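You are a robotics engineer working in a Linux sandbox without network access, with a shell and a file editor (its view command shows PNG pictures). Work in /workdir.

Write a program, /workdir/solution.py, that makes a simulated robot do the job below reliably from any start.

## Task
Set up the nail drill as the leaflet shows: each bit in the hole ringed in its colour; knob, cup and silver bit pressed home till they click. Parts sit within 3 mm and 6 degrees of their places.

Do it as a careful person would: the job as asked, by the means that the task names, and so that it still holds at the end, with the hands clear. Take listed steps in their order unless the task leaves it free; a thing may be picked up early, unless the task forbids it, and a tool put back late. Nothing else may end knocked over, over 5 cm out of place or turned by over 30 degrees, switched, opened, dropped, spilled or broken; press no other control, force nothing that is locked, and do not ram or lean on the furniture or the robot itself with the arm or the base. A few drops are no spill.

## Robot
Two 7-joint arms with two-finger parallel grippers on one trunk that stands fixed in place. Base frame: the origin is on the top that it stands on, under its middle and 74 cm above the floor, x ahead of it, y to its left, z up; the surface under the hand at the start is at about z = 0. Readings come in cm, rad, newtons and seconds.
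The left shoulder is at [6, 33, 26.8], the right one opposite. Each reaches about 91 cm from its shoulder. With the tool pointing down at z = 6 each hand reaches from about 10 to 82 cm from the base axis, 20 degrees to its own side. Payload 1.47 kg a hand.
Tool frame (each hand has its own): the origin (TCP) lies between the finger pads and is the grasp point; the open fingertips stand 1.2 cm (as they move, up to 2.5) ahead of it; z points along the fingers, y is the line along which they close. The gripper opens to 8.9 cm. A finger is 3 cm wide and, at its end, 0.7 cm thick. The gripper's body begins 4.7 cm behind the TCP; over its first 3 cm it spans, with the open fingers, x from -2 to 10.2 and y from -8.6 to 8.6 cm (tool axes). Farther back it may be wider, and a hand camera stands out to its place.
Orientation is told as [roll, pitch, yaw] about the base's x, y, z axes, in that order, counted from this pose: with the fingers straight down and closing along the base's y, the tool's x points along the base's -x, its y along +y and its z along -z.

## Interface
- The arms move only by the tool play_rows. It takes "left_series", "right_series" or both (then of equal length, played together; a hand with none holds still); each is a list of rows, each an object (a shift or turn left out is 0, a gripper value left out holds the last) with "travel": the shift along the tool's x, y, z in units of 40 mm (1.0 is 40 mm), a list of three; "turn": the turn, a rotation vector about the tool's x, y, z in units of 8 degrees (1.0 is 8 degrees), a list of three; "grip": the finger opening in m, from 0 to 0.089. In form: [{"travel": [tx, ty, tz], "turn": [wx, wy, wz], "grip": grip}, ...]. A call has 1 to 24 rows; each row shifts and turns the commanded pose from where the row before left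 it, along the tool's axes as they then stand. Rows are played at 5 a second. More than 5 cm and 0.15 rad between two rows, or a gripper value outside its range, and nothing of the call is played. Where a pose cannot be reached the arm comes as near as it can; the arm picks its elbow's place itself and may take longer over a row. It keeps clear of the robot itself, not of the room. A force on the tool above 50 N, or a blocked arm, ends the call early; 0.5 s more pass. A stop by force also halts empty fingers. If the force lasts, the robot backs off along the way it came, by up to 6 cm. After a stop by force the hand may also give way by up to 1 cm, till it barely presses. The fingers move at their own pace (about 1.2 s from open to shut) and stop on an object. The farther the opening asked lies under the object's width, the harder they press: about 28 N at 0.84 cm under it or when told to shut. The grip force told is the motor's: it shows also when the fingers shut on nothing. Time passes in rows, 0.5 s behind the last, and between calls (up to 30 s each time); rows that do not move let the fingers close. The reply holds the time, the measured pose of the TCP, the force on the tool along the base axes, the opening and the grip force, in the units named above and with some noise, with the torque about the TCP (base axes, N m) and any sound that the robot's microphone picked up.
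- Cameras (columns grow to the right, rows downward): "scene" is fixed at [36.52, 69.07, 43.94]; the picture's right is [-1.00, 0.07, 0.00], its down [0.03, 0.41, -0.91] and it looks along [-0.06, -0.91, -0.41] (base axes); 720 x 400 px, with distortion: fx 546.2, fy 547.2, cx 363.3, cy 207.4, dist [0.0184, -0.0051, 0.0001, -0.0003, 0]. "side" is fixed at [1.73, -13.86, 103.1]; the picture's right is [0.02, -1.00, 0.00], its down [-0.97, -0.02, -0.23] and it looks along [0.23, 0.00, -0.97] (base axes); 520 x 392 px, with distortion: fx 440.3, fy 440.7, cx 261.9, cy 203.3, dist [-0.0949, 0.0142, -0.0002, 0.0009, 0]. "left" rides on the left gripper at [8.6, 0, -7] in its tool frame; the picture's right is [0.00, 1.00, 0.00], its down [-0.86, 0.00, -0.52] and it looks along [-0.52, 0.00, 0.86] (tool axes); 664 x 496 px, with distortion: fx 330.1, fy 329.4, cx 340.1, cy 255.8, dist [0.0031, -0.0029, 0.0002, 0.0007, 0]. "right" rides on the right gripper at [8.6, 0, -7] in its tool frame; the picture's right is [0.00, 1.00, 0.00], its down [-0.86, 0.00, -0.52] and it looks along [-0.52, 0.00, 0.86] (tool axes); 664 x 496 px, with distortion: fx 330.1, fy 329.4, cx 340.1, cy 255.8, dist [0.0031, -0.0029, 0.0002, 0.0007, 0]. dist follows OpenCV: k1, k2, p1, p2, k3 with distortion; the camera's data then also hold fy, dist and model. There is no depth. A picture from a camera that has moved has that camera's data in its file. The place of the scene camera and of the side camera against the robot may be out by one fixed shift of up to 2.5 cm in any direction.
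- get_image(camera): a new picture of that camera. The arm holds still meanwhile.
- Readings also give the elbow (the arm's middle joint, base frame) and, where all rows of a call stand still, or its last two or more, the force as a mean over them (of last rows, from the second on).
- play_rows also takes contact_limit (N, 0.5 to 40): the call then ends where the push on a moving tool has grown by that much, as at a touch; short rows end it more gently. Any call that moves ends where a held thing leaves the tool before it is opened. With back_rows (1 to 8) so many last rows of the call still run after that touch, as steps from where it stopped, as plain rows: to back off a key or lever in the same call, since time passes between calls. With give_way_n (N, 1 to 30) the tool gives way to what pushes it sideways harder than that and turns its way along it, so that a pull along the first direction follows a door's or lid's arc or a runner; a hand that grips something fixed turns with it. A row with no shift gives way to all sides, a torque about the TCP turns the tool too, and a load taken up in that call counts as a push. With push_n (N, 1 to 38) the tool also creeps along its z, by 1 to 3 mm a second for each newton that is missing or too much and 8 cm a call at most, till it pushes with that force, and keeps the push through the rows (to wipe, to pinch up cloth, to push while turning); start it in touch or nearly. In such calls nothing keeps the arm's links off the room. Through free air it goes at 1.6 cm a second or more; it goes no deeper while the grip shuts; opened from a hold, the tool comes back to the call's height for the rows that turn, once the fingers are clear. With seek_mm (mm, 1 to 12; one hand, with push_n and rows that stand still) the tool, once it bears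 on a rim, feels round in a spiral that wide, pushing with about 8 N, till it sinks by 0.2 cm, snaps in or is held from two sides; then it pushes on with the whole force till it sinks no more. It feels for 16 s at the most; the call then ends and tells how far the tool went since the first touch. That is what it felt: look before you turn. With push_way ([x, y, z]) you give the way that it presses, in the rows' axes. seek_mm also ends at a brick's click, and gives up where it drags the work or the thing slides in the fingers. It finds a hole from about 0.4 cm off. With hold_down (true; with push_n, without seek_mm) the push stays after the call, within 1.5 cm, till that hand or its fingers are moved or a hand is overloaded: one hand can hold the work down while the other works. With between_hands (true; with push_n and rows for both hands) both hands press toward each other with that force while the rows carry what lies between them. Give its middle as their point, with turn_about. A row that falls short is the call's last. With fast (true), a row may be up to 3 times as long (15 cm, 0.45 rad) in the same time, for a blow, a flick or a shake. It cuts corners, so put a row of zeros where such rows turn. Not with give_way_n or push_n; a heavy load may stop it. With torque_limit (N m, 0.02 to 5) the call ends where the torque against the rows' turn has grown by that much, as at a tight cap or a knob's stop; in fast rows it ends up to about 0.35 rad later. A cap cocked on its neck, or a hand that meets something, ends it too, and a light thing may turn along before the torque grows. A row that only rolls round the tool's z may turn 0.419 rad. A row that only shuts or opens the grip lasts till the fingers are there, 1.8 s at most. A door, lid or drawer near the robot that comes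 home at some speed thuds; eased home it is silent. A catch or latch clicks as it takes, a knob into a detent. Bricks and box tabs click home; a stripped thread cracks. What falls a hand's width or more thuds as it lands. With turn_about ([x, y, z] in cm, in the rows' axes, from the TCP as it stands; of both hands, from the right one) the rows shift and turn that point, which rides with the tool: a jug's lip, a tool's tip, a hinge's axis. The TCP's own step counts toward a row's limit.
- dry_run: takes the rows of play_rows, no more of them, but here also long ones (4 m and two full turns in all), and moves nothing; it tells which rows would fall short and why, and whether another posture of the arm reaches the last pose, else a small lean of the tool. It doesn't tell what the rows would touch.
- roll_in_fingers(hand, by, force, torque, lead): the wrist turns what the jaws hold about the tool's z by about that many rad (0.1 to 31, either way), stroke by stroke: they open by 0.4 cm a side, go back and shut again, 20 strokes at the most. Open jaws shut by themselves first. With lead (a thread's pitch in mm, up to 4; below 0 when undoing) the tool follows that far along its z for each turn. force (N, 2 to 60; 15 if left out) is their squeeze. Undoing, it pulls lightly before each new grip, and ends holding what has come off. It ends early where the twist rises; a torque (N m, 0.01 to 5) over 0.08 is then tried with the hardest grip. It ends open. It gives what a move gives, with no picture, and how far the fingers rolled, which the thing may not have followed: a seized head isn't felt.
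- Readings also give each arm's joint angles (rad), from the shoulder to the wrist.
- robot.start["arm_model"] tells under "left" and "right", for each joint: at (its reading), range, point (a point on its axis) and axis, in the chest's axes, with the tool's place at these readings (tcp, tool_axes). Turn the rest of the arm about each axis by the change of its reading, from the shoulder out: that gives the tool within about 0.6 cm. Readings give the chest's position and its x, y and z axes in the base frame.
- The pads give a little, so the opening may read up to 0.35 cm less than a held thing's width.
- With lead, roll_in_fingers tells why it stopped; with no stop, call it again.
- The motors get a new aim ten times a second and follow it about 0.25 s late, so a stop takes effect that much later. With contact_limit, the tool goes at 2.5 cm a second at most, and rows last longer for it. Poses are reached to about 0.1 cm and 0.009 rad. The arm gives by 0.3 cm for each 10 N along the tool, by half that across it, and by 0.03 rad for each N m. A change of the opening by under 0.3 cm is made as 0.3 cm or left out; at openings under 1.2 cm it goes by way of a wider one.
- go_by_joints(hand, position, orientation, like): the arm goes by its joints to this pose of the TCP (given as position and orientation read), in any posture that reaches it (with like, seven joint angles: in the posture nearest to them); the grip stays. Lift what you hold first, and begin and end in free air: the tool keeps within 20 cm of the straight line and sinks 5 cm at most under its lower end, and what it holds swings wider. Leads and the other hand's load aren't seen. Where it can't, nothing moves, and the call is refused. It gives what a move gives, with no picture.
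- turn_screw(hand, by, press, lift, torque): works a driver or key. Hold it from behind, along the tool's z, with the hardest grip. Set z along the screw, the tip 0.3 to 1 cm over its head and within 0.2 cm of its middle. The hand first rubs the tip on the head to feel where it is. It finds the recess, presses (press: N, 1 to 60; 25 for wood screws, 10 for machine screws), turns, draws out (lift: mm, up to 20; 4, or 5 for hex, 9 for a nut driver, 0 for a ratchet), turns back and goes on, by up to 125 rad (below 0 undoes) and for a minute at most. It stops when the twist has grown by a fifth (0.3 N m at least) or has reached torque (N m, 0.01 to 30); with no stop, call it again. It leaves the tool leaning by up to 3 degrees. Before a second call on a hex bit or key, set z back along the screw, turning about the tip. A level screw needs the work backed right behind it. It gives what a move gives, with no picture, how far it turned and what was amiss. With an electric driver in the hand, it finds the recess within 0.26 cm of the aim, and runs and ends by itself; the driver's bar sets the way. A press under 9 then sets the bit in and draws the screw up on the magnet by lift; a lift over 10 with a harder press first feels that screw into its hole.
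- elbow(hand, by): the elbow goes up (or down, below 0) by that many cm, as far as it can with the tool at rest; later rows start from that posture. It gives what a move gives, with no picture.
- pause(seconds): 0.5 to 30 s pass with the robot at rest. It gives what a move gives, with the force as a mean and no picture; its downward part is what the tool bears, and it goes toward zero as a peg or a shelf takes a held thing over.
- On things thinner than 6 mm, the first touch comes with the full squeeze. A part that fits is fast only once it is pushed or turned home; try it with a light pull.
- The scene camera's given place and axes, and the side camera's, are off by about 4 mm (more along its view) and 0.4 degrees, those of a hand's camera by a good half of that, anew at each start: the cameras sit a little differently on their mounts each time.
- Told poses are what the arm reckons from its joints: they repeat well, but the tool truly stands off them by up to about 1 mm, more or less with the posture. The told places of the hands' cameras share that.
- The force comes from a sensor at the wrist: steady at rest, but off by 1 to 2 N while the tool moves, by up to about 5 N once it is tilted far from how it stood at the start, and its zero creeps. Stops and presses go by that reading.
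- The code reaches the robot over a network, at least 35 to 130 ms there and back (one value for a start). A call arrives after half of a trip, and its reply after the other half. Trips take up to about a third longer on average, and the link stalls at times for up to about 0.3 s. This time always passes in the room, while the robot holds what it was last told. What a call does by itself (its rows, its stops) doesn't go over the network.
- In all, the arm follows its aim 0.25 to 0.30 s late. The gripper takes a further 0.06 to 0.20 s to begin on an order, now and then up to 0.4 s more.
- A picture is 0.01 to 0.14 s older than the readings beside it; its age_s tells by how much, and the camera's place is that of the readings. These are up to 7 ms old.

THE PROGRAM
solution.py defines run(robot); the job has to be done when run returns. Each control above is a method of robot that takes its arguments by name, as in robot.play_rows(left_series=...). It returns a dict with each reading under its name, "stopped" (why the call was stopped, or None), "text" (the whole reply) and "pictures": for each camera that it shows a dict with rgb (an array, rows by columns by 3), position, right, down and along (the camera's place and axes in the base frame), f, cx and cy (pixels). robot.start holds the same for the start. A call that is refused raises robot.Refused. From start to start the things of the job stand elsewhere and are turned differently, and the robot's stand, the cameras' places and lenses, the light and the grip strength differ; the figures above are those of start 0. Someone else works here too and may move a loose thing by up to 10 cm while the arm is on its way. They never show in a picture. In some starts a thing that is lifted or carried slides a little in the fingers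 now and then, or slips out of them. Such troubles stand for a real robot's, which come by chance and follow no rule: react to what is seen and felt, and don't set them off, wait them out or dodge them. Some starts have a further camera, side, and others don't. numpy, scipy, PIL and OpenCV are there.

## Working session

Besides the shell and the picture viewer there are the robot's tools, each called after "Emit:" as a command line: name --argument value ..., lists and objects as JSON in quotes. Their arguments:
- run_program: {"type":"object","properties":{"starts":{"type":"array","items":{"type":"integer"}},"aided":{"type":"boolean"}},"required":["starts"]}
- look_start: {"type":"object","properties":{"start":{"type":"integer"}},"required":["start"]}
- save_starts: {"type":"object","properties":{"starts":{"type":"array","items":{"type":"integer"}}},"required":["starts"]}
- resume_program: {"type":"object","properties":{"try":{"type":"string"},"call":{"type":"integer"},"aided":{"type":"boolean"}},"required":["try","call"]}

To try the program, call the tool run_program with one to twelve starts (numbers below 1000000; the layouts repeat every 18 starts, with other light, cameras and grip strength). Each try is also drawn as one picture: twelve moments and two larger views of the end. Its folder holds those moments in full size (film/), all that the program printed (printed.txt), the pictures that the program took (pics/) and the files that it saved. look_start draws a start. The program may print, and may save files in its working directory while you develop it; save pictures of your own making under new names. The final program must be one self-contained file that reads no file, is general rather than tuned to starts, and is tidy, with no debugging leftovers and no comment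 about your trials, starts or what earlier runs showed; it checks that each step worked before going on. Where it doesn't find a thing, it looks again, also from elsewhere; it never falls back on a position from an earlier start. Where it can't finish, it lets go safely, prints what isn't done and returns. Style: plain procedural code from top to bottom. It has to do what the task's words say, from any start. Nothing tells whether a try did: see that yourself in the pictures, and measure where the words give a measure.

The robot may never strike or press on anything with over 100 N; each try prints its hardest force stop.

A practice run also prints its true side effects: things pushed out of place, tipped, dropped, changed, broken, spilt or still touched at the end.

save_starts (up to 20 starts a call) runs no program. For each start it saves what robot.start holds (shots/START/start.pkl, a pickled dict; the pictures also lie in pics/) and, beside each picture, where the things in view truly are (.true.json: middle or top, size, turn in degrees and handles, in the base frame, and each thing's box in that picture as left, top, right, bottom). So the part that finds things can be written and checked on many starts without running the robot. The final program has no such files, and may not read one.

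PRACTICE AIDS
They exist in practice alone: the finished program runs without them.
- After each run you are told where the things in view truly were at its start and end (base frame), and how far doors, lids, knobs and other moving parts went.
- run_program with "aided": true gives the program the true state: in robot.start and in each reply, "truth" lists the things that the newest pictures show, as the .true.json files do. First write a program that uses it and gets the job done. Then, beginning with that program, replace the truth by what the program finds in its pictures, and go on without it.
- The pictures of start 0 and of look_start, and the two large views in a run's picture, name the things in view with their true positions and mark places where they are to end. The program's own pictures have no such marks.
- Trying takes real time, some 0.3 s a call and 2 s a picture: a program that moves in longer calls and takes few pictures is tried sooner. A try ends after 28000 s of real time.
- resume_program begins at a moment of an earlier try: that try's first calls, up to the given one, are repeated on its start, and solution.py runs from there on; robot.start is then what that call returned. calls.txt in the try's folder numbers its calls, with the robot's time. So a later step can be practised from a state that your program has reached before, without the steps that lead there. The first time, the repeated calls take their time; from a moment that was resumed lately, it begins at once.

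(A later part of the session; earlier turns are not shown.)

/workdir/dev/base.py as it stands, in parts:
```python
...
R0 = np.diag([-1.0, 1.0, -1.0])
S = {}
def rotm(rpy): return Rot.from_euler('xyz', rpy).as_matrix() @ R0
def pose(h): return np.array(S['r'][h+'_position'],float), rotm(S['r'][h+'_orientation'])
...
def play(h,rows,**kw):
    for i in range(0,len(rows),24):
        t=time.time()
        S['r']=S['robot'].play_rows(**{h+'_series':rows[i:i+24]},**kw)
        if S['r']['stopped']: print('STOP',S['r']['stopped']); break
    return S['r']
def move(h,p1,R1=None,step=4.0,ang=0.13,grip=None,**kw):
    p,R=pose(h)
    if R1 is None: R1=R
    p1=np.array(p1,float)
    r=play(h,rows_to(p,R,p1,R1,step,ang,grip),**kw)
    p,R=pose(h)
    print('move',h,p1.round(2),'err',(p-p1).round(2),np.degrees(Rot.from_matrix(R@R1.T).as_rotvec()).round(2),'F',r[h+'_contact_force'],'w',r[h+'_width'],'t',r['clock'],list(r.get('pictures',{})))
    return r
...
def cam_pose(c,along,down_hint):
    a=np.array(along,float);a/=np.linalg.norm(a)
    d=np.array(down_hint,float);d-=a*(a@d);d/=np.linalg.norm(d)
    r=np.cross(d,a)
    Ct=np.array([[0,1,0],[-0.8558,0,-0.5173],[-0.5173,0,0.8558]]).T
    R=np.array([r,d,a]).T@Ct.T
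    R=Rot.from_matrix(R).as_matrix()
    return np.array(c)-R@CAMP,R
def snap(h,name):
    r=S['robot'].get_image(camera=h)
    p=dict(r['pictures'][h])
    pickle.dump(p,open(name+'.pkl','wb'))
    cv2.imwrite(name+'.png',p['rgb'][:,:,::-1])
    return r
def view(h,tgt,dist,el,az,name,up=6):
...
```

View /workdir/v/a.png

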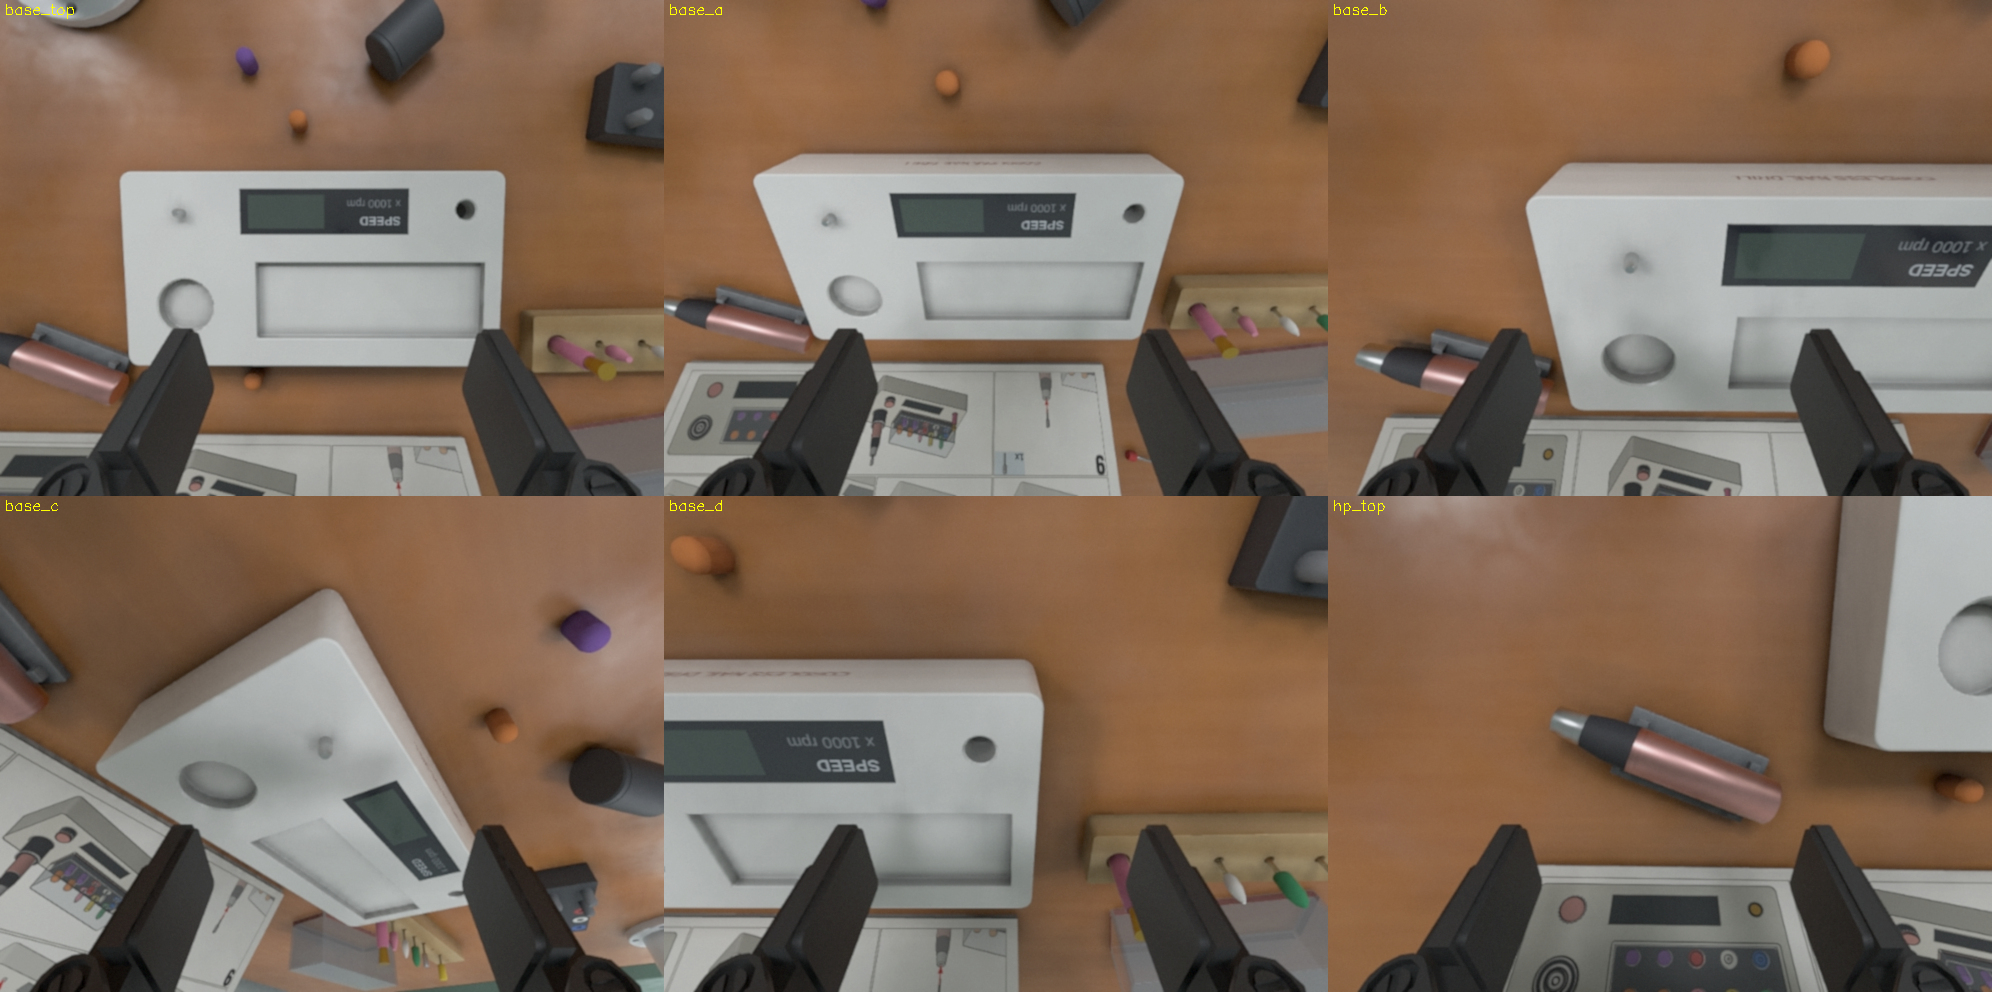

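View /workdir/v/b.png

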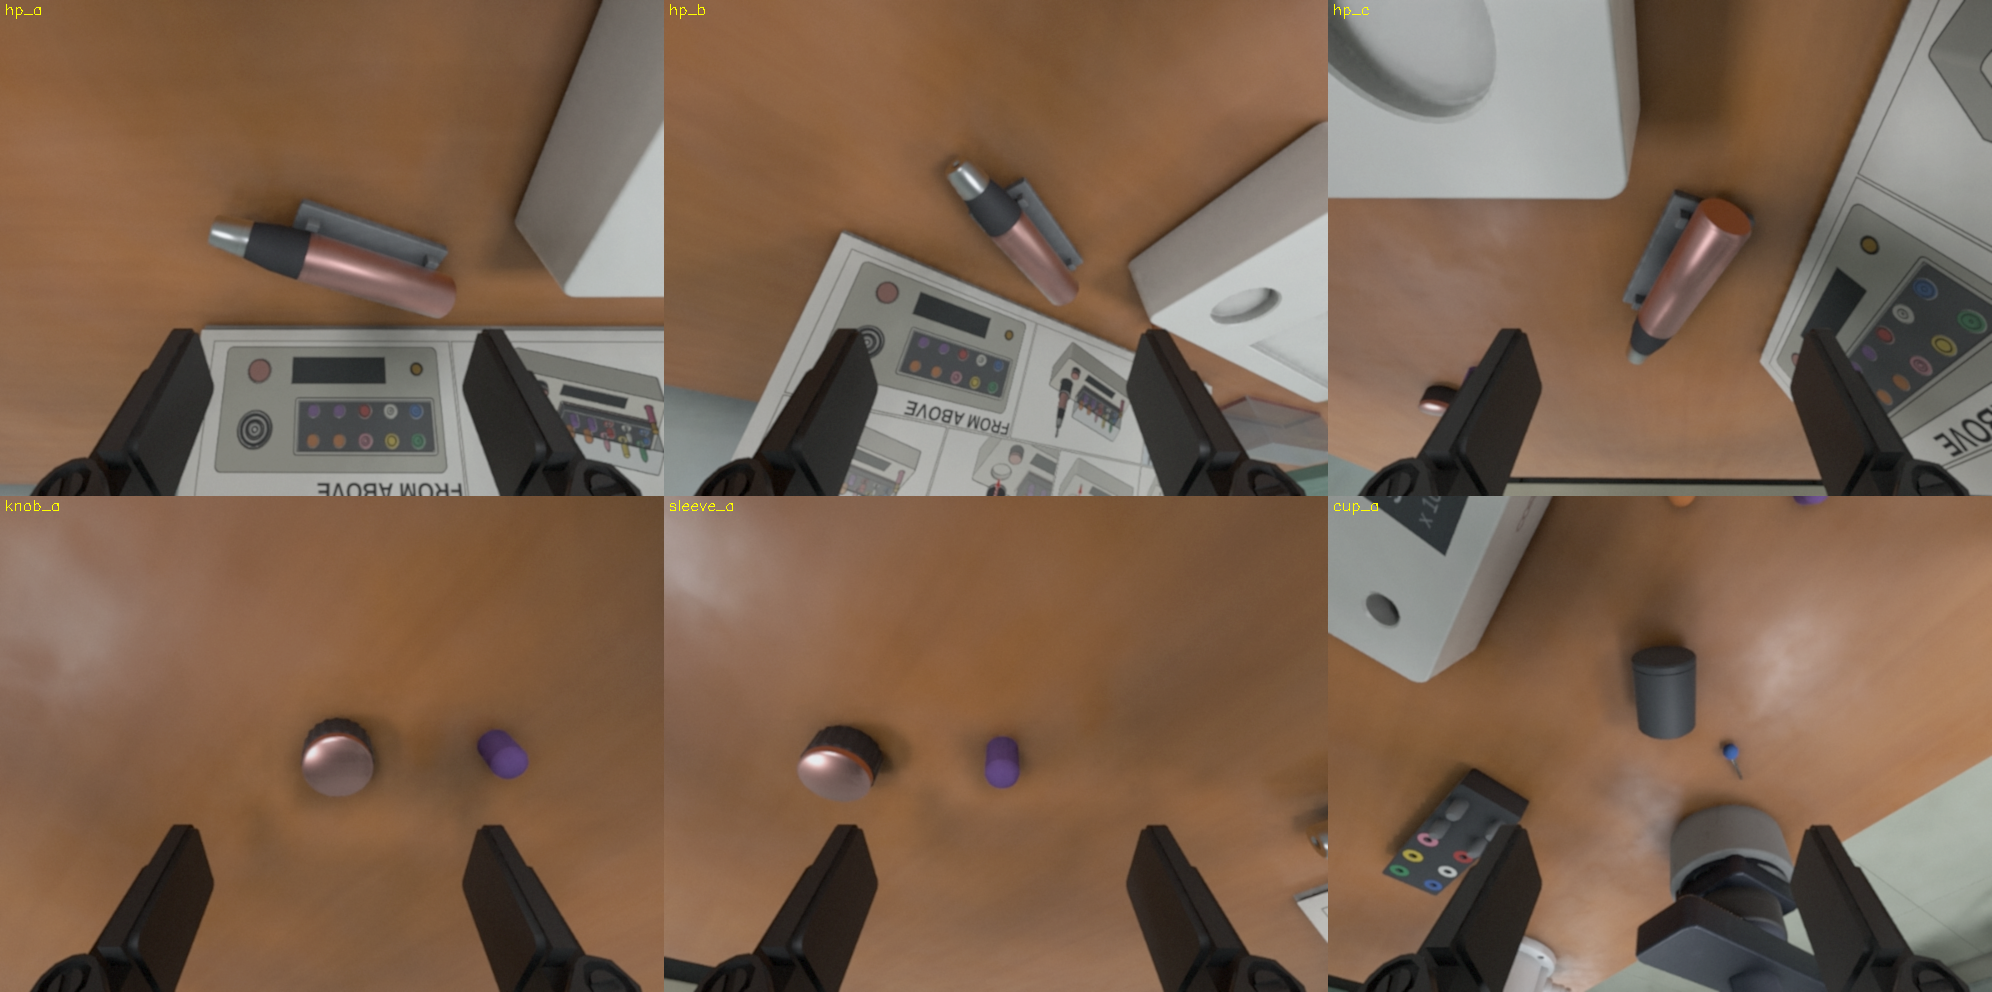

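View /workdir/v/c.png

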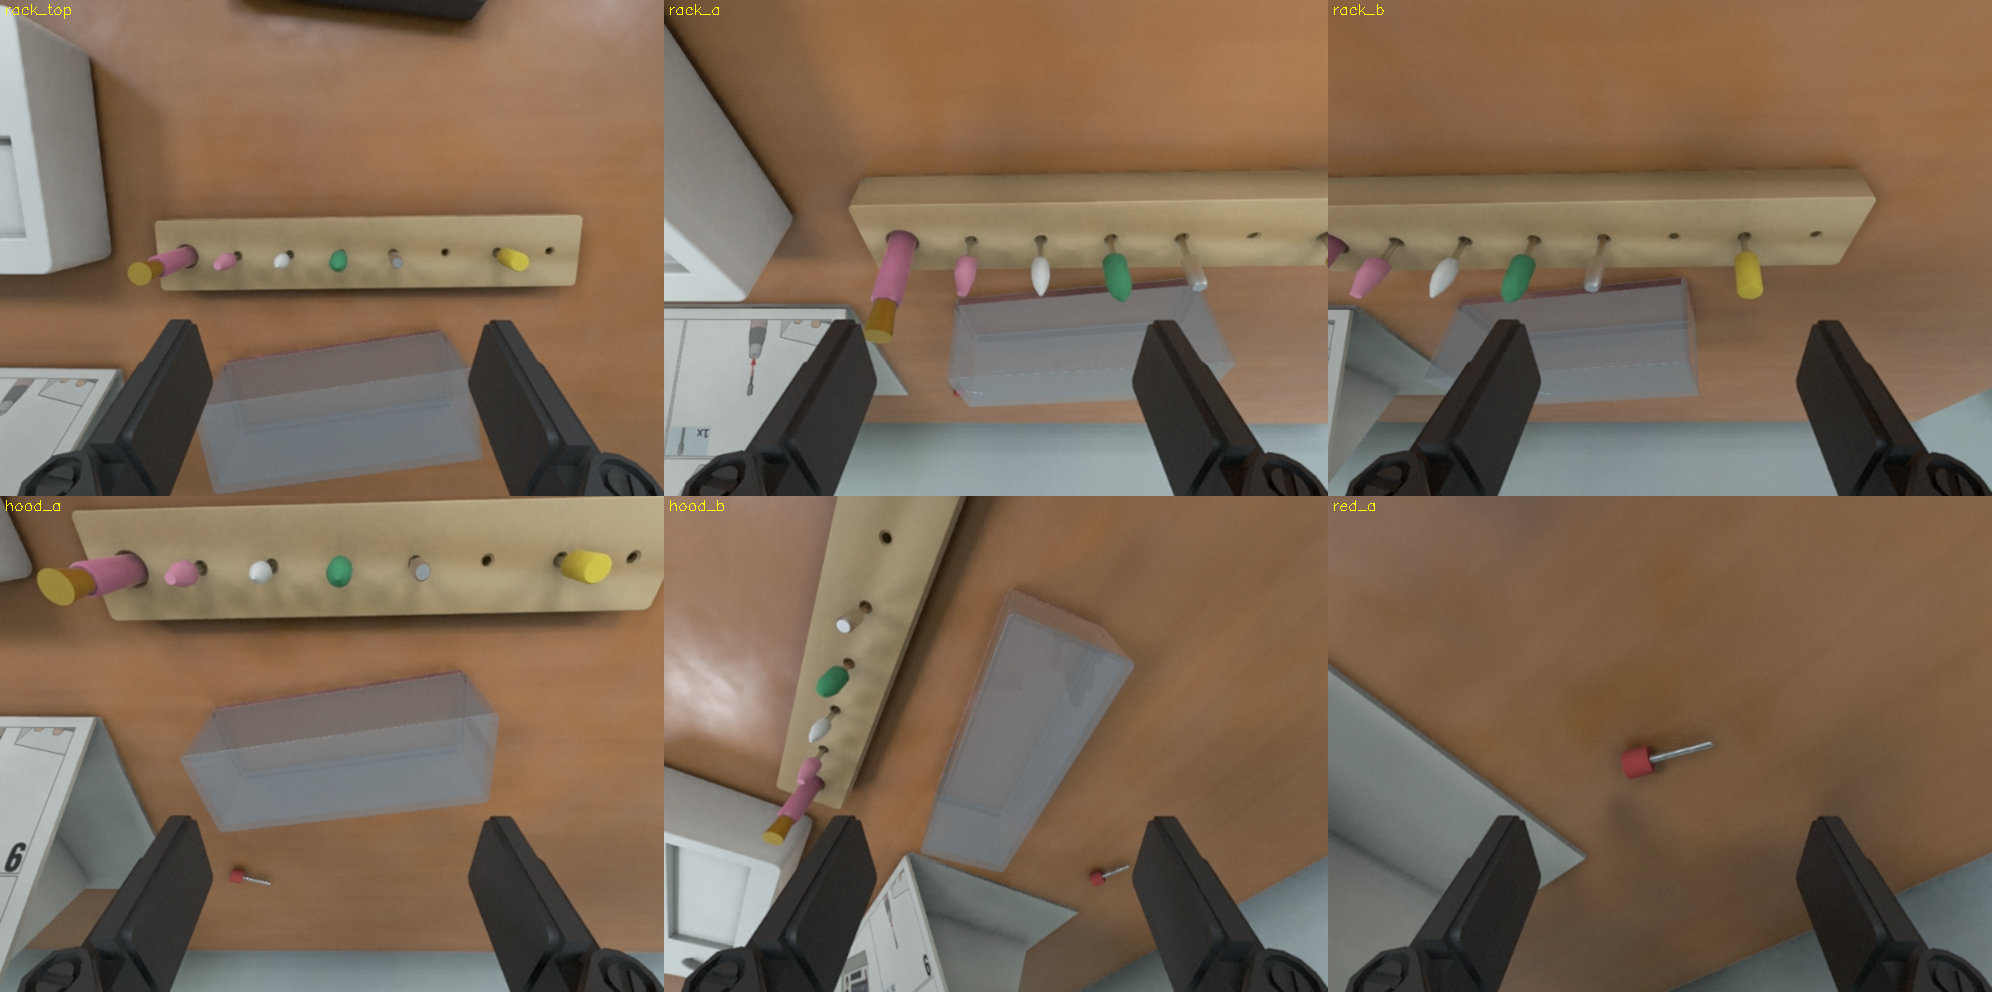

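View /workdir/v/d.png

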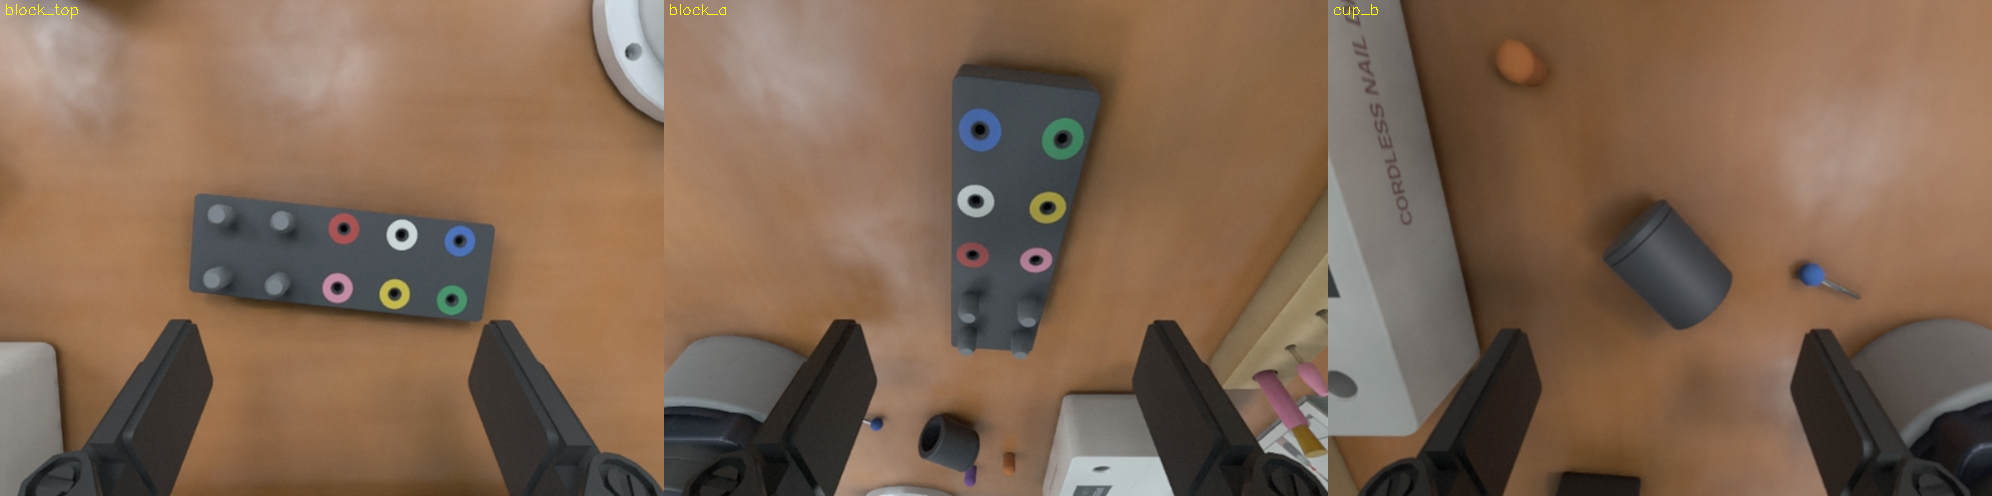

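```bash
cd /workdir; cat >> dev/base.py <<'E'
def fk(h,q):
    m=S['robot'].start['arm_model'][h]
    R=np.eye(3);t=np.zeros(3);ax=[];pt=[]
    for i in range(7):
        a=np.array(m['axis'][i]);a=a/np.linalg.norm(a);p=np.array(m['point'][i])
        ax.append(R@a);pt.append(R@p+t)
        Ri=Rot.from_rotvec(a*(q[i]-m['at'][i])).as_matrix()
        t=t+R@(p-Ri@p);R=R@Ri
    return R@m['tcp']+t+[0,0,26.8],R@np.array(m['tool_axes']).T,np.array(ax),np.array(pt)+[0,0,26.8]
def ik(h,p,R,q):
    q=np.array(q,float)
    for it in range(100):
        p0,R0_,ax,pt=fk(h,q)
        e=np.r_[p-p0,20*Rot.from_matrix(R@R0_.T).as_rotvec()]
        J=np.vstack([np.cross(ax,p0-pt).T,20*ax.T])
        dq=J.T@np.linalg.solve(J@J.T+np.eye(6),e)
        q+=dq*min(1,0.3/np.abs(dq).max())
        if np.abs(e).max()<1e-3:break
    return q
def rpy(R): return list(map(float,Rot.from_matrix(R@R0).as_euler('xyz')))
E
cat > dev/e3.py <<'E'
def run(robot):
    S['robot']=robot;S['r']=robot.start
    print([m for m in dir(robot) if not m.startswith('_')])
    h='right'
    t=time.time()
    view(h,[27,-22,5],14,59,0,'base_b')
    r=robot.get_image(camera=h);print([x for x in r['truth']])
    p,R=pose(h)
    print('small moves')
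    for i in range(8):
        r=play(h,[{'travel':[0,0,0]}]);print('zero',r[h+'_position'],r[h+'_orientation'],r['clock'])
    for i in range(8):
        r=play(h,[{'travel':[0,0.05/4,0]}]);print('y.05',r[h+'_position'],r[h+'_orientation'],r['clock'])
    for i in range(6):
        r=play(h,[{'travel':[0.02/4,0,0]}]);print('x.02',r[h+'_position'],r[h+'_orientation'],r['clock'])
    for i in range(6):
        r=play(h,[{'travel':[0,0,-0.5/4]}]);print('z.5',r[h+'_position'],r[h+'_orientation'],r['clock'])
    for i in range(3):
        r=robot.pause(seconds=0.5);print('pause',r[h+'_position'],r[h+'_orientation'],r['clock'])
    for i in range(5): move(h,p,R)
    print('wall',time.time()-t)
    r=robot.dry_run(right_series=[{'travel':[-25,0,0]}]);print(r)
    r=robot.dry_run(right_series=[{'travel':[5,5,0]}]);print(r)
    r=robot.dry_run(right_series=[{'travel':[0,0,-2]}]);print(r)
    move(h,[25,-25,25],rotm([0,0,0]))
    for tgt,o,dq in (([30,-40,25],[0,0,1.0],0),([30,-40,25],[0,0,1.0],0.5),([20,-10,25],[0,0,-1.5],0),([20,-10,25],[0,0,2.5],0),([30,-20,25],[0.5,0,0],-0.5)):
        q=np.array(S['r'][h+'_joint angles']);q[0]+=dq
        q=ik(h,np.array(tgt,float),rotm(o),q)
        try:
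            S['r']=r=robot.go_by_joints(hand=h,position=tgt,orientation=o,like=list(map(float,q)))
            print('gbj',q.round(3),r[h+'_joint angles'],r[h+'_position'],r[h+'_orientation'],r['clock'],fk(h,r[h+'_joint angles'])[0].round(2))
            print(r['text'][:200])
            r=move(h,np.array(tgt)+[0,0,-3]);print(r[h+'_joint angles'])
            r=move(h,np.array(tgt)+[0,0,0]);print(r[h+'_joint angles'])
        except robot.Refused as e: print('refused',e)
    move(h,[30,-14,25],rotm([0,0,0]))
    l='left'
    p,R=cam_pose([30,2,22],[0,-1,-0.05],[0,0,1])
    p,R=cam_pose([45,-14,22],[-1,0,-0.0],[0,0,1])
    move(h,[25,-10,25],rotm([0,0,np.pi/2]))
    p,R=cam_pose([25,10,25],[0,-1,0],[0,0,1])
    move(l,p+[0,10,0],R)
    move(l,p,R)
    for g in (0.089,0.06,0.036,0.02,0.012,0.0):
        r=play(h,[{'grip':g}]);print(g,r[h+'_width'],r[h+'_gripper_force'],r['clock'])
        snap(l,f'fing_l{g}');snap(h,f'fing_r{g}')
    move(h,[25,-10,25],rotm([0,0,0]));snap(l,'fing_side0')
    r=play(h,[{'grip':0.089}]);snap(l,'fing_side1')
    snap('scene','sc');snap('side','sd')
    print('wall',time.time()-t)
E
cat dev/base.py dev/e3.py > solution.py
```

```text
(no output)
```

Emit:
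run_program --starts '[0]' --aided true

```text
start 0: the program ran to its end; ended at 81 s after 87 calls; force stops 0; side effects: none; picture: runs/005_start0/film.png
truly, at the start (base frame, cm): bit block middle [19.1, 13.6, 1.7], turned -96.0 degrees; green bullet bit middle [36.4, 12.8, 3.0], turned 91.0 degrees; yellow barrel bit middle [36.2, 22.4, 2.8], turned 91.0 degrees; pink cone bit middle [36.5, 6.4, 2.8], turned 91.0 degrees; blue ball bit middle [6.2, -7.1, 0.4], turned 63.0 degrees; white flame bit middle [36.4, 9.6, 2.8], turned 91.0 degrees; red drum bit middle [62.1, 4.4, 0.6], turned -24.0 degrees; wire brush middle [36.5, 3.3, 3.7], turned 91.0 degrees; orange sanding sleeve middle [39.8, -20.1, 1.0], turned 155.0 degrees; orange sanding sleeve middle [19.6, -16.3, 1.0], turned 48.0 degrees; purple sanding sleeve middle [15.2, -20.1, 1.0], turned 161.0 degrees; purple sanding sleeve middle [22.6, -47.7, 1.0], turned 38.0 degrees; clear hood middle [46.0, 12.8, 2.8], turned -81.0 degrees; drill handpiece middle [38.2, -36.1, 1.8], turned -21.0 degrees; speed knob middle [17.9, -52.0, 0.9], turned 120.0 degrees; charging cup middle [14.1, -8.6, 1.8], turned -48.0 degrees
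truly, at the end (base frame, cm): bit block middle [19.1, 13.6, 1.7], turned -96.0 degrees; green bullet bit middle [36.4, 12.8, 3.0], turned 91.0 degrees; yellow barrel bit middle [36.2, 22.4, 2.8], turned 91.0 degrees; pink cone bit middle [36.5, 6.4, 2.8], turned 91.0 degrees; white flame bit middle [36.4, 9.6, 2.8], turned 91.0 degrees; red drum bit middle [62.1, 4.4, 0.6], turned -24.0 degrees; wire brush middle [36.5, 3.3, 3.7], turned 91.0 degrees; orange sanding sleeve middle [39.8, -20.1, 1.0], turned 155.0 degrees; orange sanding sleeve middle [19.6, -16.3, 1.0], turned 48.0 degrees; purple sanding sleeve middle [15.2, -20.1, 1.0], turned 161.0 degrees; purple sanding sleeve middle [22.6, -47.7, 1.0], turned 38.0 degrees; clear hood middle [46.0, 12.8, 2.8], turned -81.0 degrees; drill handpiece middle [38.2, -36.1, 1.8], turned -21.0 degrees; speed knob middle [17.9, -52.0, 0.9], turned 120.0 degrees; charging cup middle [14.1, -8.6, 1.8], turned -48.0 degrees; silver carbide bit middle [36.3, 16.0, 2.7], turned 91.0 degrees
rce: [0.1, 0.0, -0.1]
left_wrist_torque: [0.0, 0.01, -0.01]
left_width: 8.87
left_gripper_force: 0.1
move right [ 20. -10.  22.] err [ 0.02 -0.02 -0.07] [-0.01  0.11  0.06] F [0.0, -0.1, 0.1] w 8.87 t 47.8 []
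[-0.799, -1.031, 1.079, 2.349, -2.283, -1.503, 1.384]
move right [ 20. -10.  25.] err [-0.02  0.01  0.02] [ 0.01 -0.11  0.11] F [-0.2, -0.1, 0.0] w 8.87 t 48.6 []
[-0.747, -0.935, 1.037, 2.265, -2.374, -1.508, 1.478]
gbj [-1.166 -1.539  0.864  2.368 -2.141 -2.016  3.246] [1.173, -0.738, -0.113, 2.594, -0.084, 1.285, 1.754] [19.96, -10.01, 24.99] [0.002, 0.004, 2.499] 52.9 [19.92 -9.97 24.99]
clock: 52.9
left_position: [41.12, 21.27, 31.11]
left_orientation: [0.0, 0.0, 0.001]
left_contact_force: [0.1, 0.1, 0.0]
left_wrist_torque: [-0.02, 0.01, -0.01]
left_width: 8.87
left_gripper_force: 0.
move right [ 20. -10.  22.] err [-0.01  0.06  0.03] [ 0.02  0.13 -0.  ] F [0.2, -0.1, 0.1] w 8.87 t 53.7 []
[1.161, -0.717, -0.115, 2.667, -0.082, 1.194, 1.745]
move right [ 20. -10.  25.] err [ 0.01 -0.05  0.  ] [ 0.21 -0.01  0.11] F [0.2, -0.2, -0.2] w 8.87 t 54.6 []
[1.152, -0.738, -0.103, 2.595, -0.073, 1.283, 1.738]
gbj [ 0.185 -0.85  -0.068  2.738  0.475  1.218  3.122] [0.077, -0.843, 0.016, 2.728, 0.538, 1.257, 3.06] [30.05, -20.06, 25.0] [0.499, 0.0, 0.0] 56.9 [ 30.05 -20.04  25.03]
clock: 56.9
left_position: [41.12, 21.27, 31.11]
left_orientation: [0.0, 0.0, 0.001]
left_contact_force: [0.2, 0.1, -0.1]
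left_wrist_torque: [-0.01, 0.03, -0.01]
left_width: 8.87
left_gripper_force: 0
move right [ 30. -20.  22.] err [-0.09  0.    0.02] [-0.    0.11  0.  ] F [-0.2, -0.3, -0.5] w 8.87 t 57.7 []
[-0.012, -0.829, 0.105, 2.796, 0.621, 1.213, 2.967]
move right [ 30. -20.  25.] err [-0.01  0.11  0.  ] [-0.11 -0.11  0.  ] F [0.0, -0.4, -0.6] w 8.87 t 58.5 []
[-0.086, -0.853, 0.145, 2.719, 0.63, 1.321, 2.978]
move right [ 30. -14.  25.] err [ 0.02 -0.1  -0.04] [-0.11 -0.    0.23] F [0.1, 0.0, 0.1] w 8.87 t 60.0 []
move right [ 25. -10.  25.] err [0.04 0.07 0.03] [ 0.17 -0.06 -0.1 ] F [0.2, -0.1, 0.1] w 8.87 t 63.2 []
move left [25.    9.56 28.74] err [2.14 1.43 0.43] [ 6.23  6.28 10.97] F [-0.4, -3.7, -3.2] w 8.87 t 66.4 []
move left [25.   -0.44 28.74] err [-0.05  0.01 -0.03] [ 0.23  0.12 -0.09] F [-0.2, -3.8, -4.0] w 8.87 t 67.6 []
0.089 8.87 0.0 68.4
0.06 6.0 0.1 69.7
0.036 3.6 0.0 71.1
0.02 2.0 0.0 72.4
0.012 1.19 0.1 73.8
0.0 0.0 22.9 75.1
move right [ 25. -10.  25.] err [-0.01 -0.06 -0.01] [-0.    0.11  1.2 ] F [0.0, -0.2, 0.2] w 0.0 t 78.5 []
wall 81.96169185638428
```

```bash
cd /workdir; cat runs/005_start0/printed.txt | cut -c1-1500
```

```text
['Refused', 'start']
move right [ 28.37 -22.    32.48] err [-0.02 -0.01 -0.02] [-0.   -0.04 -0.11] F [0.0, -0.2, 0.2] w 8.87 t 1.3 []
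move right [ 28.37 -22.     9.98] err [-0.07 -0.1   0.04] [-0.17  0.36  0.  ] F [0.0, 0.3, 0.2] w 8.87 t 3.1 []
[{'name': 'bit block', 'centre': [19.1, 13.6, 1.7], 'size': [15.0, 5.0, 3.4], 'yaw': -96.0, 'tilt': 0, 'foot_top_z': [0.0, 3.4]}, {'name': 'green bullet bit', 'centre': [36.4, 12.8, 3.0], 'size': [1.0, 1.0, 4.7], 'yaw': 91.0, 'tilt': 3, 'foot_top_z': [0.6, 5.3]}, {'name': 'yellow barrel bit', 'centre': [36.2, 22.4, 2.8], 'size': [1.0, 1.0, 4.4], 'yaw': 91.0, 'tilt': 3, 'foot_top_z': [0.6, 5.0]}, {'name': 'pink cone bit', 'centre': [36.5, 6.4, 2.8], 'size': [0.9, 0.9, 4.3], 'yaw': 91.0, 'tilt': 3, 'foot_top_z': [0.6, 4.9]}, {'name': 'blue ball bit', 'centre': [6.2, -7.1, 0.4], 'size': [1.1, 1.1, 3.7], 'yaw': 63.0, 'tilt': 82, 'foot_top_z': [-0.4, 1.2]}, {'name': 'white flame bit', 'centre': [36.4, 9.6, 2.8], 'size': [0.8, 0.8, 4.4], 'yaw': 91.0, 'tilt': 3, 'foot_top_z': [0.6, 5.0]}, {'name': 'red drum bit', 'centre': [62.1, 4.4, 0.6], 'size': [1.2, 1.2, 3.7], 'yaw': -24.0, 'tilt': 90, 'foot_top_z': [0.0, 1.2]}, {'name': 'wire brush', 'centre': [36.5, 3.3, 3.7], 'size': [1.2, 1.2, 6.2], 'yaw': 91.0, 'tilt': 0, 'foot_top_z': [0.6, 6.8]}, {'name': 'orange sanding sleeve', 'centre': [39.8, -20.1, 1.0], 'size': [1.3, 1.3, 1.9], 'yaw': 155.0, 'tilt': 0, 'foot_top_z': [0.0, 1.9]}, {'name': 'orange sanding sleeve', 'centre': [19.6, -16.3, 1.0], 'size': [1.3, 1.3, 1.9], 'yaw': 48.0, 'tilt': 0, 'foot_top_z': [0.0, 1.9]}, {'name': 'purple sanding sleeve', 'centre': [15.2, -20.1, 1.0], 'size': [1.3, 1.3, 1.9], 'yaw': 161.0, 'tilt': 0, 'foot_top_z': [0.0, 1.9]}, {'name': 'purple sanding sl
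small moves
zero [28.31, -22.08, 10.04] [-0.002, 0.005, 0.0] 4.2
zero [28.31, -22.09, 10.04] [-0.002, 0.005, 0.0] 5.0
zero [28.32, -22.09, 10.04] [-0.002, 0.005, 0.0] 5.8
zero [28.32, -22.09, 10.04] [-0.002, 0.005, 0.0] 6.6
zero [28.31, -22.09, 10.04] [-0.002, 0.005, 0.0] 7.3
zero [28.32, -22.09, 10.04] [-0.002, 0.005, 0.0] 8.2
zero [28.31, -22.09, 10.04] [-0.002, 0.005, 0.0] 8.9
zero [28.31, -22.09, 10.04] [-0.002, 0.005, 0.0] 9.7
y.05 [28.3, -21.99, 9.95] [-0.004, 0.005, 0.0] 10.5
y.05 [28.3, -22.0, 9.95] [-0.002, 0.005, 0.0] 11.3
y.05 [28.3, -21.89, 9.95] [-0.002, 0.005, 0.0] 12.1
y.05 [28.3, -21.9, 9.94] [-0.002, 0.005, 0.0] 12.9
y.05 [28.32, -21.77, 9.95] [-0.002, 0.005, 0.0] 13.7
y.05 [28.32, -21.78, 9.95] [-0.002, 0.005, 0.0] 14.5
y.05 [28.32, -21.65, 10.04] [-0.002, 0.005, 0.0] 15.3
y.05 [28.32, -21.66, 10.03] [-0.002, 0.005, 0.0] 16.1
x.02 [28.32, -21.66, 10.04] [-0.002, 0.005, 0.0] 16.9
x.02 [28.31, -21.66, 10.03] [-0.002, 0.005, 0.0] 17.7
x.02 [28.32, -21.66, 10.04] [-0.002, 0.005, 0.0] 18.5
x.02 [28.24, -21.57, 10.04] [-0.004, 0.005, -0.002] 19.3
x.02 [28.24, -21.57, 10.04] [-0.002, 0.005, 0.0] 20.1
x.02 [28.24, -21.57, 10.04] [-0.002, 0.005, 0.0] 20.9
z.5 [28.25, -21.64, 10.5] [-0.002, 0.004, -0.002] 21.7
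z.5 [28.23, -21.61, 11.04] [-0.002, 0.004, 0.0] 22.5
z.5 [28.23, -21.62, 11.5] [-0.002, 0.004, 0.0] 23.3
z.5 [28.19, -21.66, 12.01] [-0.002, 0.004, 0.0] 24.1
z.5 [28.18, -21.65, 12.48] [-0.002, 0.004, 0.0] 24.9
z.5 [28.26, -21.62, 13.0] [-0.002, 0.004, 0.0] 25.7
pause [28.24, -21.65, 12.97] [-0.002, 0.005, 0.0] 26.7
pause [28.24, -21.65, 12.97] [-0.002, 0.005, 0.0] 27.8
pause [28.24, -21.65, 12.97] [-0.002, 0.005, 0.0] 28.9
move right [ 28.3  -22.1   10.02] err [-0.07  0.01  0.04] [ 0.06  0.17 -0.  ] F [-0.2, 0.1, 0.0] w 8.87 t 29.7 []
move right [ 28.3  -22.1   10.02] err [ 0.   -0.02 -0.06] [ 0.06  0.17 -0.  ] F [-0.2, -0.3, 0.2] w 8.87 t 30.5 []
move right [ 28.3  -22.1   10.02] err [ 0.07 -0.04  0.03] [ 0.06 -0.4  -0.  ] F [-0.1, 0.1, 0.2] w 8.87 t 31.3 []
move right [ 28.3  -22.1   10.02] err [-0.01  0.06  0.02] [ 0.06  0.11 -0.  ] F [0.0, -0.1, 0.3] w 8.87 t 32.1 []
move right [ 28.3  -22.1   10.02] err [ 0.01 -0.03 -0.08] [ 0.06  0.17 -0.  ] F [0.0, -0.1, 0.1] w 8.87 t 32.9 []
wall 29.986267566680908
{'stopped': None, 'text': 'right hand would fall short: row 1 (row 1: the arm is stretched; short by 51.3 cm and 0.0 rad; no clear posture reaches the last pose from here)', 'right hand would fall short': 'row 1 (row 1: the arm is stretched; short by 51.3 cm and 0.0 rad; no clear posture reaches the last pose from here)', 'truth': [{'name': 'bit block', 'centre': [19.1, 13.6, 1.7], 'size': [15.0, 5.0, 3.4], 'yaw': -96.0, 'tilt': 0, 'foot_top_z': [0.0, 3.4]}, {'name': 'green bullet bit', 'centre': [36.4, 12.8, 3.0], 'size': [1.0, 1.0, 4.7], 'yaw': 91.0, 'tilt': 3, 'foot_top_z': [0.6, 5.3]}, {'name': 'yellow barrel bit', 'centre': [36.2, 22.4, 2.8], 'size': [1.0, 1.0, 4.4], 'yaw': 91.0, 'tilt': 3, 'foot_top_z': [0.6, 5.0]}, {'name': 'pink cone bit', 'centre': [36.5, 6.4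, 2.8], 'size': [0.9, 0.9, 4.3], 'yaw': 91.0, 'tilt': 3, 'foot_top_z': [0.6, 4.9]}, {'name': 'blue ball bit', 'centre': [6.2, -7.1, 0.4], 'size': [1.1, 1.1, 3.7], 'yaw': 63.0, 'tilt': 82, 'foot_top_z': [-0.4, 1.2]}, {'name': 'white flame bit', 'centre': [36.4, 9.6, 2.8], 'size': [0.8, 0.8, 4.4], 'yaw': 91.0, 'tilt': 3, 'foot_top_z': [0.6, 5.0]}, {'name': 'red drum bit', 'centre': [62.1, 4.4, 0.6], 'size': [1.2, 1.2, 3.7], 'yaw': -24.0, 'tilt': 90, 'foot_top_z': [0.0, 1.2]}, {'name': 'wire brush', 'centre': [36.5, 3.3, 3.7], 'size': [1.2, 1.2, 6.2], 'yaw': 91.0, 'tilt': 0, 'foot_top_z': [0.6, 6.8]}, {'name': 'orange sanding sleeve', 'centre': [39.8, -20.1, 1.0], 'size': [1.3, 1.3, 1.9], 'yaw': 155.0, 'tilt': 0, 'f
{'stopped': None, 'text': "right hand would fall short: row 1 (row 1: the arm would meet the robot's body; short by 1.3 cm and 0.0 rad; no clear posture reaches the last pose from here; it does with the tool turned by [-0.192, 0.192, 0.0] rad about the base axes)", 'right hand would fall short': "row 1 (row 1: the arm would meet the robot's body; short by 1.3 cm and 0.0 rad; no clear posture reaches the last pose from here; it does with the tool turned by [-0.192, 0.192, 0.0] rad about the base axes)", 'truth': [{'name': 'bit block', 'centre': [19.1, 13.6, 1.7], 'size': [15.0, 5.0, 3.4], 'yaw': -96.0, 'tilt': 0, 'foot_top_z': [0.0, 3.4]}, {'name': 'green bullet bit', 'centre': [36.4, 12.8, 3.0], 'size': [1.0, 1.0, 4.7], 'yaw': 91.0, 'tilt': 3, 'foot_top_z': [0.6, 5.3]}, {'name': 'yellow barrel bit', 'centre': [36.2, 22.4, 2.8], 'size': [1.0, 1.0, 4.4], 'yaw': 91.0, 'tilt': 3, 'foot_top_z': [0.6, 5.0]}, {'name': 'pink cone bit', 'centre': [36.5, 6.4, 2.8], 'size': [0.9, 0.9, 4.3], 'yaw': 91.0, 'tilt': 3, 'foot_top_z': [0.6, 4.9]}, {'name': 'blue ball bit', 'centre':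 [6.2, -7.1, 0.4], 'size': [1.1, 1.1, 3.7], 'yaw': 63.0, 'tilt': 82, 'foot_top_z': [-0.4, 1.2]}, {'name': 'white flame bit', 'centre': [36.4, 9.6, 2.8], 'size': [0.8, 0.8, 4.4], 'yaw': 91.0, 'tilt': 3, 'foot_top_z': [0.6, 5.0]}, {'name': 'red drum bit', 'centre': [62.1, 4.4, 0.6], 'size': [1.2, 1.2, 3.7], 'yaw': -24.0, 'tilt': 90, 'foot_top_z': [0.0, 1.2]}, {'name': 'wire brush', 'centre': [36.5, 3.3, 3.7], 'size': 
{'stopped': None, 'text': 'every row is in reach', 'every row is in reach': '', 'truth': [{'name': 'bit block', 'centre': [19.1, 13.6, 1.7], 'size': [15.0, 5.0, 3.4], 'yaw': -96.0, 'tilt': 0, 'foot_top_z': [0.0, 3.4]}, {'name': 'green bullet bit', 'centre': [36.4, 12.8, 3.0], 'size': [1.0, 1.0, 4.7], 'yaw': 91.0, 'tilt': 3, 'foot_top_z': [0.6, 5.3]}, {'name': 'yellow barrel bit', 'centre': [36.2, 22.4, 2.8], 'size': [1.0, 1.0, 4.4], 'yaw': 91.0, 'tilt': 3, 'foot_top_z': [0.6, 5.0]}, {'name': 'pink cone bit', 'centre': [36.5, 6.4, 2.8], 'size': [0.9, 0.9, 4.3], 'yaw': 91.0, 'tilt': 3, 'foot_top_z': [0.6, 4.9]}, {'name': 'blue ball bit', 'centre': [6.2, -7.1, 0.4], 'size': [1.1, 1.1, 3.7], 'yaw': 63.0, 'tilt': 82, 'foot_top_z': [-0.4, 1.2]}, {'name': 'white flame bit', 'centre': [36.4, 9.6, 2.8], 'size': [0.8, 0.8, 4.4], 'yaw': 91.0, 'tilt': 3, 'foot_top_z': [0.6, 5.0]}, {'name': 'red drum bit', 'centre': [62.1, 4.4, 0.6], 'size': [1.2, 1.2, 3.7], 'yaw': -24.0, 'tilt': 90, 'foot_top_z': [0.0, 1.2]}, {'name': 'wire brush', 'centre': [36.5, 3.3, 3.7], 'size': [1.2, 1.2, 6.2], 'yaw': 91.0, 'tilt': 0, 'foot_top_z': [0.6, 6.8]}, {'name': 'orange sanding sleeve', 'centre': [39.8, -20.1, 1.0], 'size': [1.3, 1.3, 1.9], 'yaw': 155.0, 'tilt': 0, 'foot_top_z': [0.0, 1.9]}, {'name': 'orange sanding sleeve', 'centre': [19.6, -16.3, 1.0], 'size': [1.3, 1.3, 1.9], 'yaw': 48.0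, 'tilt': 0, 'foot_top_z': [0.0, 1.9]}, {'name': 'purple sanding sleeve', 'centre': [15.2, -20.1, 1.0], 'size': [1.3, 1
move right [ 25. -25.  25.] err [-0.06  0.05  0.07] [-0.17 -0.11 -0.11] F [0.0, -0.4, 0.0] w 8.87 t 34.5 []
gbj [ 1.013 -1.356 -0.758  2.553 -0.759  1.789 -3.529] [-1.107, -0.326, 0.642, 2.239, -2.932, -1.173, -1.576] [29.96, -40.03, 24.99] [-0.003, 0.0, 1.003] 38.8 [ 29.94 -40.03  25.  ]
clock: 38.8
left_position: [41.12, 21.27, 31.11]
left_orientation: [0.0, 0.0, 0.001]
left_contact_force: [-0.1, -0.2, 0.2]
left_wrist_torque: [0.03, -0.02, -0.01]
left_width: 8.87
left_gripper_force: 
move right [ 30. -40.  22.] err [ 0.06  0.06 -0.01] [ 0.03  0.05 -0.  ] F [0.1, -0.1, 0.0] w 8.87 t 39.6 []
[-1.1, -0.291, 0.665, 2.3, -2.939, -1.08, -1.555]
move right [ 30. -40.  25.] err [-0.04  0.01  0.03] [-0.09 -0.14 -0.  ] F [-0.2, -0.2, 0.0] w 8.87 t 40.4 []
[-1.091, -0.325, 0.63, 2.239, -2.937, -1.171, -1.569]
gbj [-0.817 -0.27   0.43   2.231 -3.02  -1.159 -1.45 ] [-0.787, -0.269, 0.405, 2.234, -3.026, -1.155, -1.445] [29.97, -40.02, 24.97] [-0.003, 0.0, 1.003] 41.5 [ 30.   -40.01  24.95]
clock: 41.5
left_position: [41.12, 21.27, 31.11]
left_orientation: [0.0, 0.0, 0.001]
left_contact_force: [0.0, -0.1, 0.0]
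left_wrist_torque: [0.01, 0.01, -0.01]
left_width: 8.87
left_gripper_force: 0.
move right [ 30. -40.  22.] err [-0.01 -0.01  0.05] [0.09 0.14 0.06] F [-0.1, 0.0, 0.4] w 8.87 t 42.4 []
[-0.784, -0.239, 0.415, 2.293, -3.032, -1.072, -1.433]
move right [ 30. -40.  25.] err [ 0.04  0.01 -0.03] [-0.06 -0.1  -0.11] F [-0.1, -0.1, -0.2] w 8.87 t 43.1 []
[-0.78, -0.267, 0.401, 2.232, -3.028, -1.155, -1.438]
gbj [-1.029 -1.354  0.936  2.335 -2.186 -1.844  1.118] [-0.862, -1.105, 1.005, 2.293, -2.285, -1.635, 1.33] [19.98, -10.0, 25.04] [-0.002, 0.0, -1.504] 47.0 [19.98 -9.99 25.03]
clock: 47.0
left_position: [41.12, 21.27, 31.11]
left_orientation: [0.0, 0.0, 0.001]
left_contact_force: [0.1, 0.0, -0.1]
left_wrist_torque: [0.0, 0.01, -0.01]
left_width: 8.87
left_gripper_force: 0.1
move right [ 20. -10.  22.] err [ 0.02 -0.02 -0.07] [-0.01  0.11  0.06] F [0.0, -0.1, 0.1] w 8.87 t 47.8 []
[-0.799, -1.031, 1.079, 2.349, -2.283, -1.503, 1.384]
move right [ 20. -10.  25.] err [-0.02  0.01  0.02] [ 0.01 -0.11  0.11] F [-0.2, -0.1, 0.0] w 8.87 t 48.6 []
[-0.747, -0.935, 1.037, 2.265, -2.374, -1.508, 1.478]
gbj [-1.166 -1.539  0.864  2.368 -2.141 -2.016  3.246] [1.173, -0.738, -0.113, 2.594, -0.084, 1.285, 1.754] [19.96, -10.01, 24.99] [0.002, 0.004, 2.499] 52.9 [19.92 -9.97 24.99]
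clock: 52.9
left_position: [41.12, 21.27, 31.11]
left_orientation: [0.0, 0.0, 0.001]
left_contact_force: [0.1, 0.1, 0.0]
left_wrist_torque: [-0.02, 0.01, -0.01]
left_width: 8.87
left_gripper_force: 0.
move right [ 20. -10.  22.] err [-0.01  0.06  0.03] [ 0.02  0.13 -0.  ] F [0.2, -0.1, 0.1] w 8.87 t 53.7 []
[1.161, -0.717, -0.115, 2.667, -0.082, 1.194, 1.745]
move right [ 20. -10.  25.] err [ 0.01 -0.05  0.  ] [ 0.21 -0.01  0.11] F [0.2, -0.2, -0.2] w 8.87 t 54.6 []
[1.152, -0.738, -0.103, 2.595, -0.073, 1.283, 1.738]
gbj [ 0.185 -0.85  -0.068  2.738  0.475  1.218  3.122] [0.077, -0.843, 0.016, 2.728, 0.538, 1.257, 3.06] [30.05, -20.06, 25.0] [0.499, 0.0, 0.0] 56.9 [ 30.05 -20.04  25.03]
clock: 56.9
left_position: [41.12, 21.27, 31.11]
left_orientation: [0.0, 0.0, 0.001]
left_contact_force: [0.2, 0.1, -0.1]
left_wrist_torque: [-0.01, 0.03, -0.01]
left_width: 8.87
left_gripper_force: 0
move right [ 30. -20.  22.] err [-0.09  0.    0.02] [-0.    0.11  0.  ] F [-0.2, -0.3, -0.5] w 8.87 t 57.7 []
[-0.012, -0.829, 0.105, 2.796, 0.621, 1.213, 2.967]
move right [ 30. -20.  25.] err [-0.01  0.11  0.  ] [-0.11 -0.11  0.  ] F [0.0, -0.4, -0.6] w 8.87 t 58.5 []
[-0.086, -0.853, 0.145, 2.719, 0.63, 1.321, 2.978]
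move right [ 30. -14.  25.] err [ 0.02 -0.1  -0.04] [-0.11 -0.    0.23] F [0.1, 0.0, 0.1] w 8.87 t 60.0 []
move right [ 25. -10.  25.] err [0.04 0.07 0.03] [ 0.17 -0.06 -0.1 ] F [0.2, -0.1, 0.1] w 8.87 t 63.2 []
move left [25.    9.56 28.74] err [2.14 1.43 0.43] [ 6.23  6.28 10.97] F [-0.4, -3.7, -3.2] w 8.87 t 66.4 []
move left [25.   -0.44 28.74] err [-0.05  0.01 -0.03] [ 0.23  0.12 -0.09] F [-0.2, -3.8, -4.0] w 8.87 t 67.6 []
0.089 8.87 0.0 68.4
0.06 6.0 0.1 69.7
0.036 3.6 0.0 71.1
0.02 2.0 0.0 72.4
0.012 1.19 0.1 73.8
0.0 0.0 22.9 75.1
move right [ 25. -10.  25.] err [-0.01 -0.06 -0.01] [-0.    0.11  1.2 ] F [0.0, -0.2, 0.2] w 0.0 t 78.5 []
wall 81.96169185638428
```

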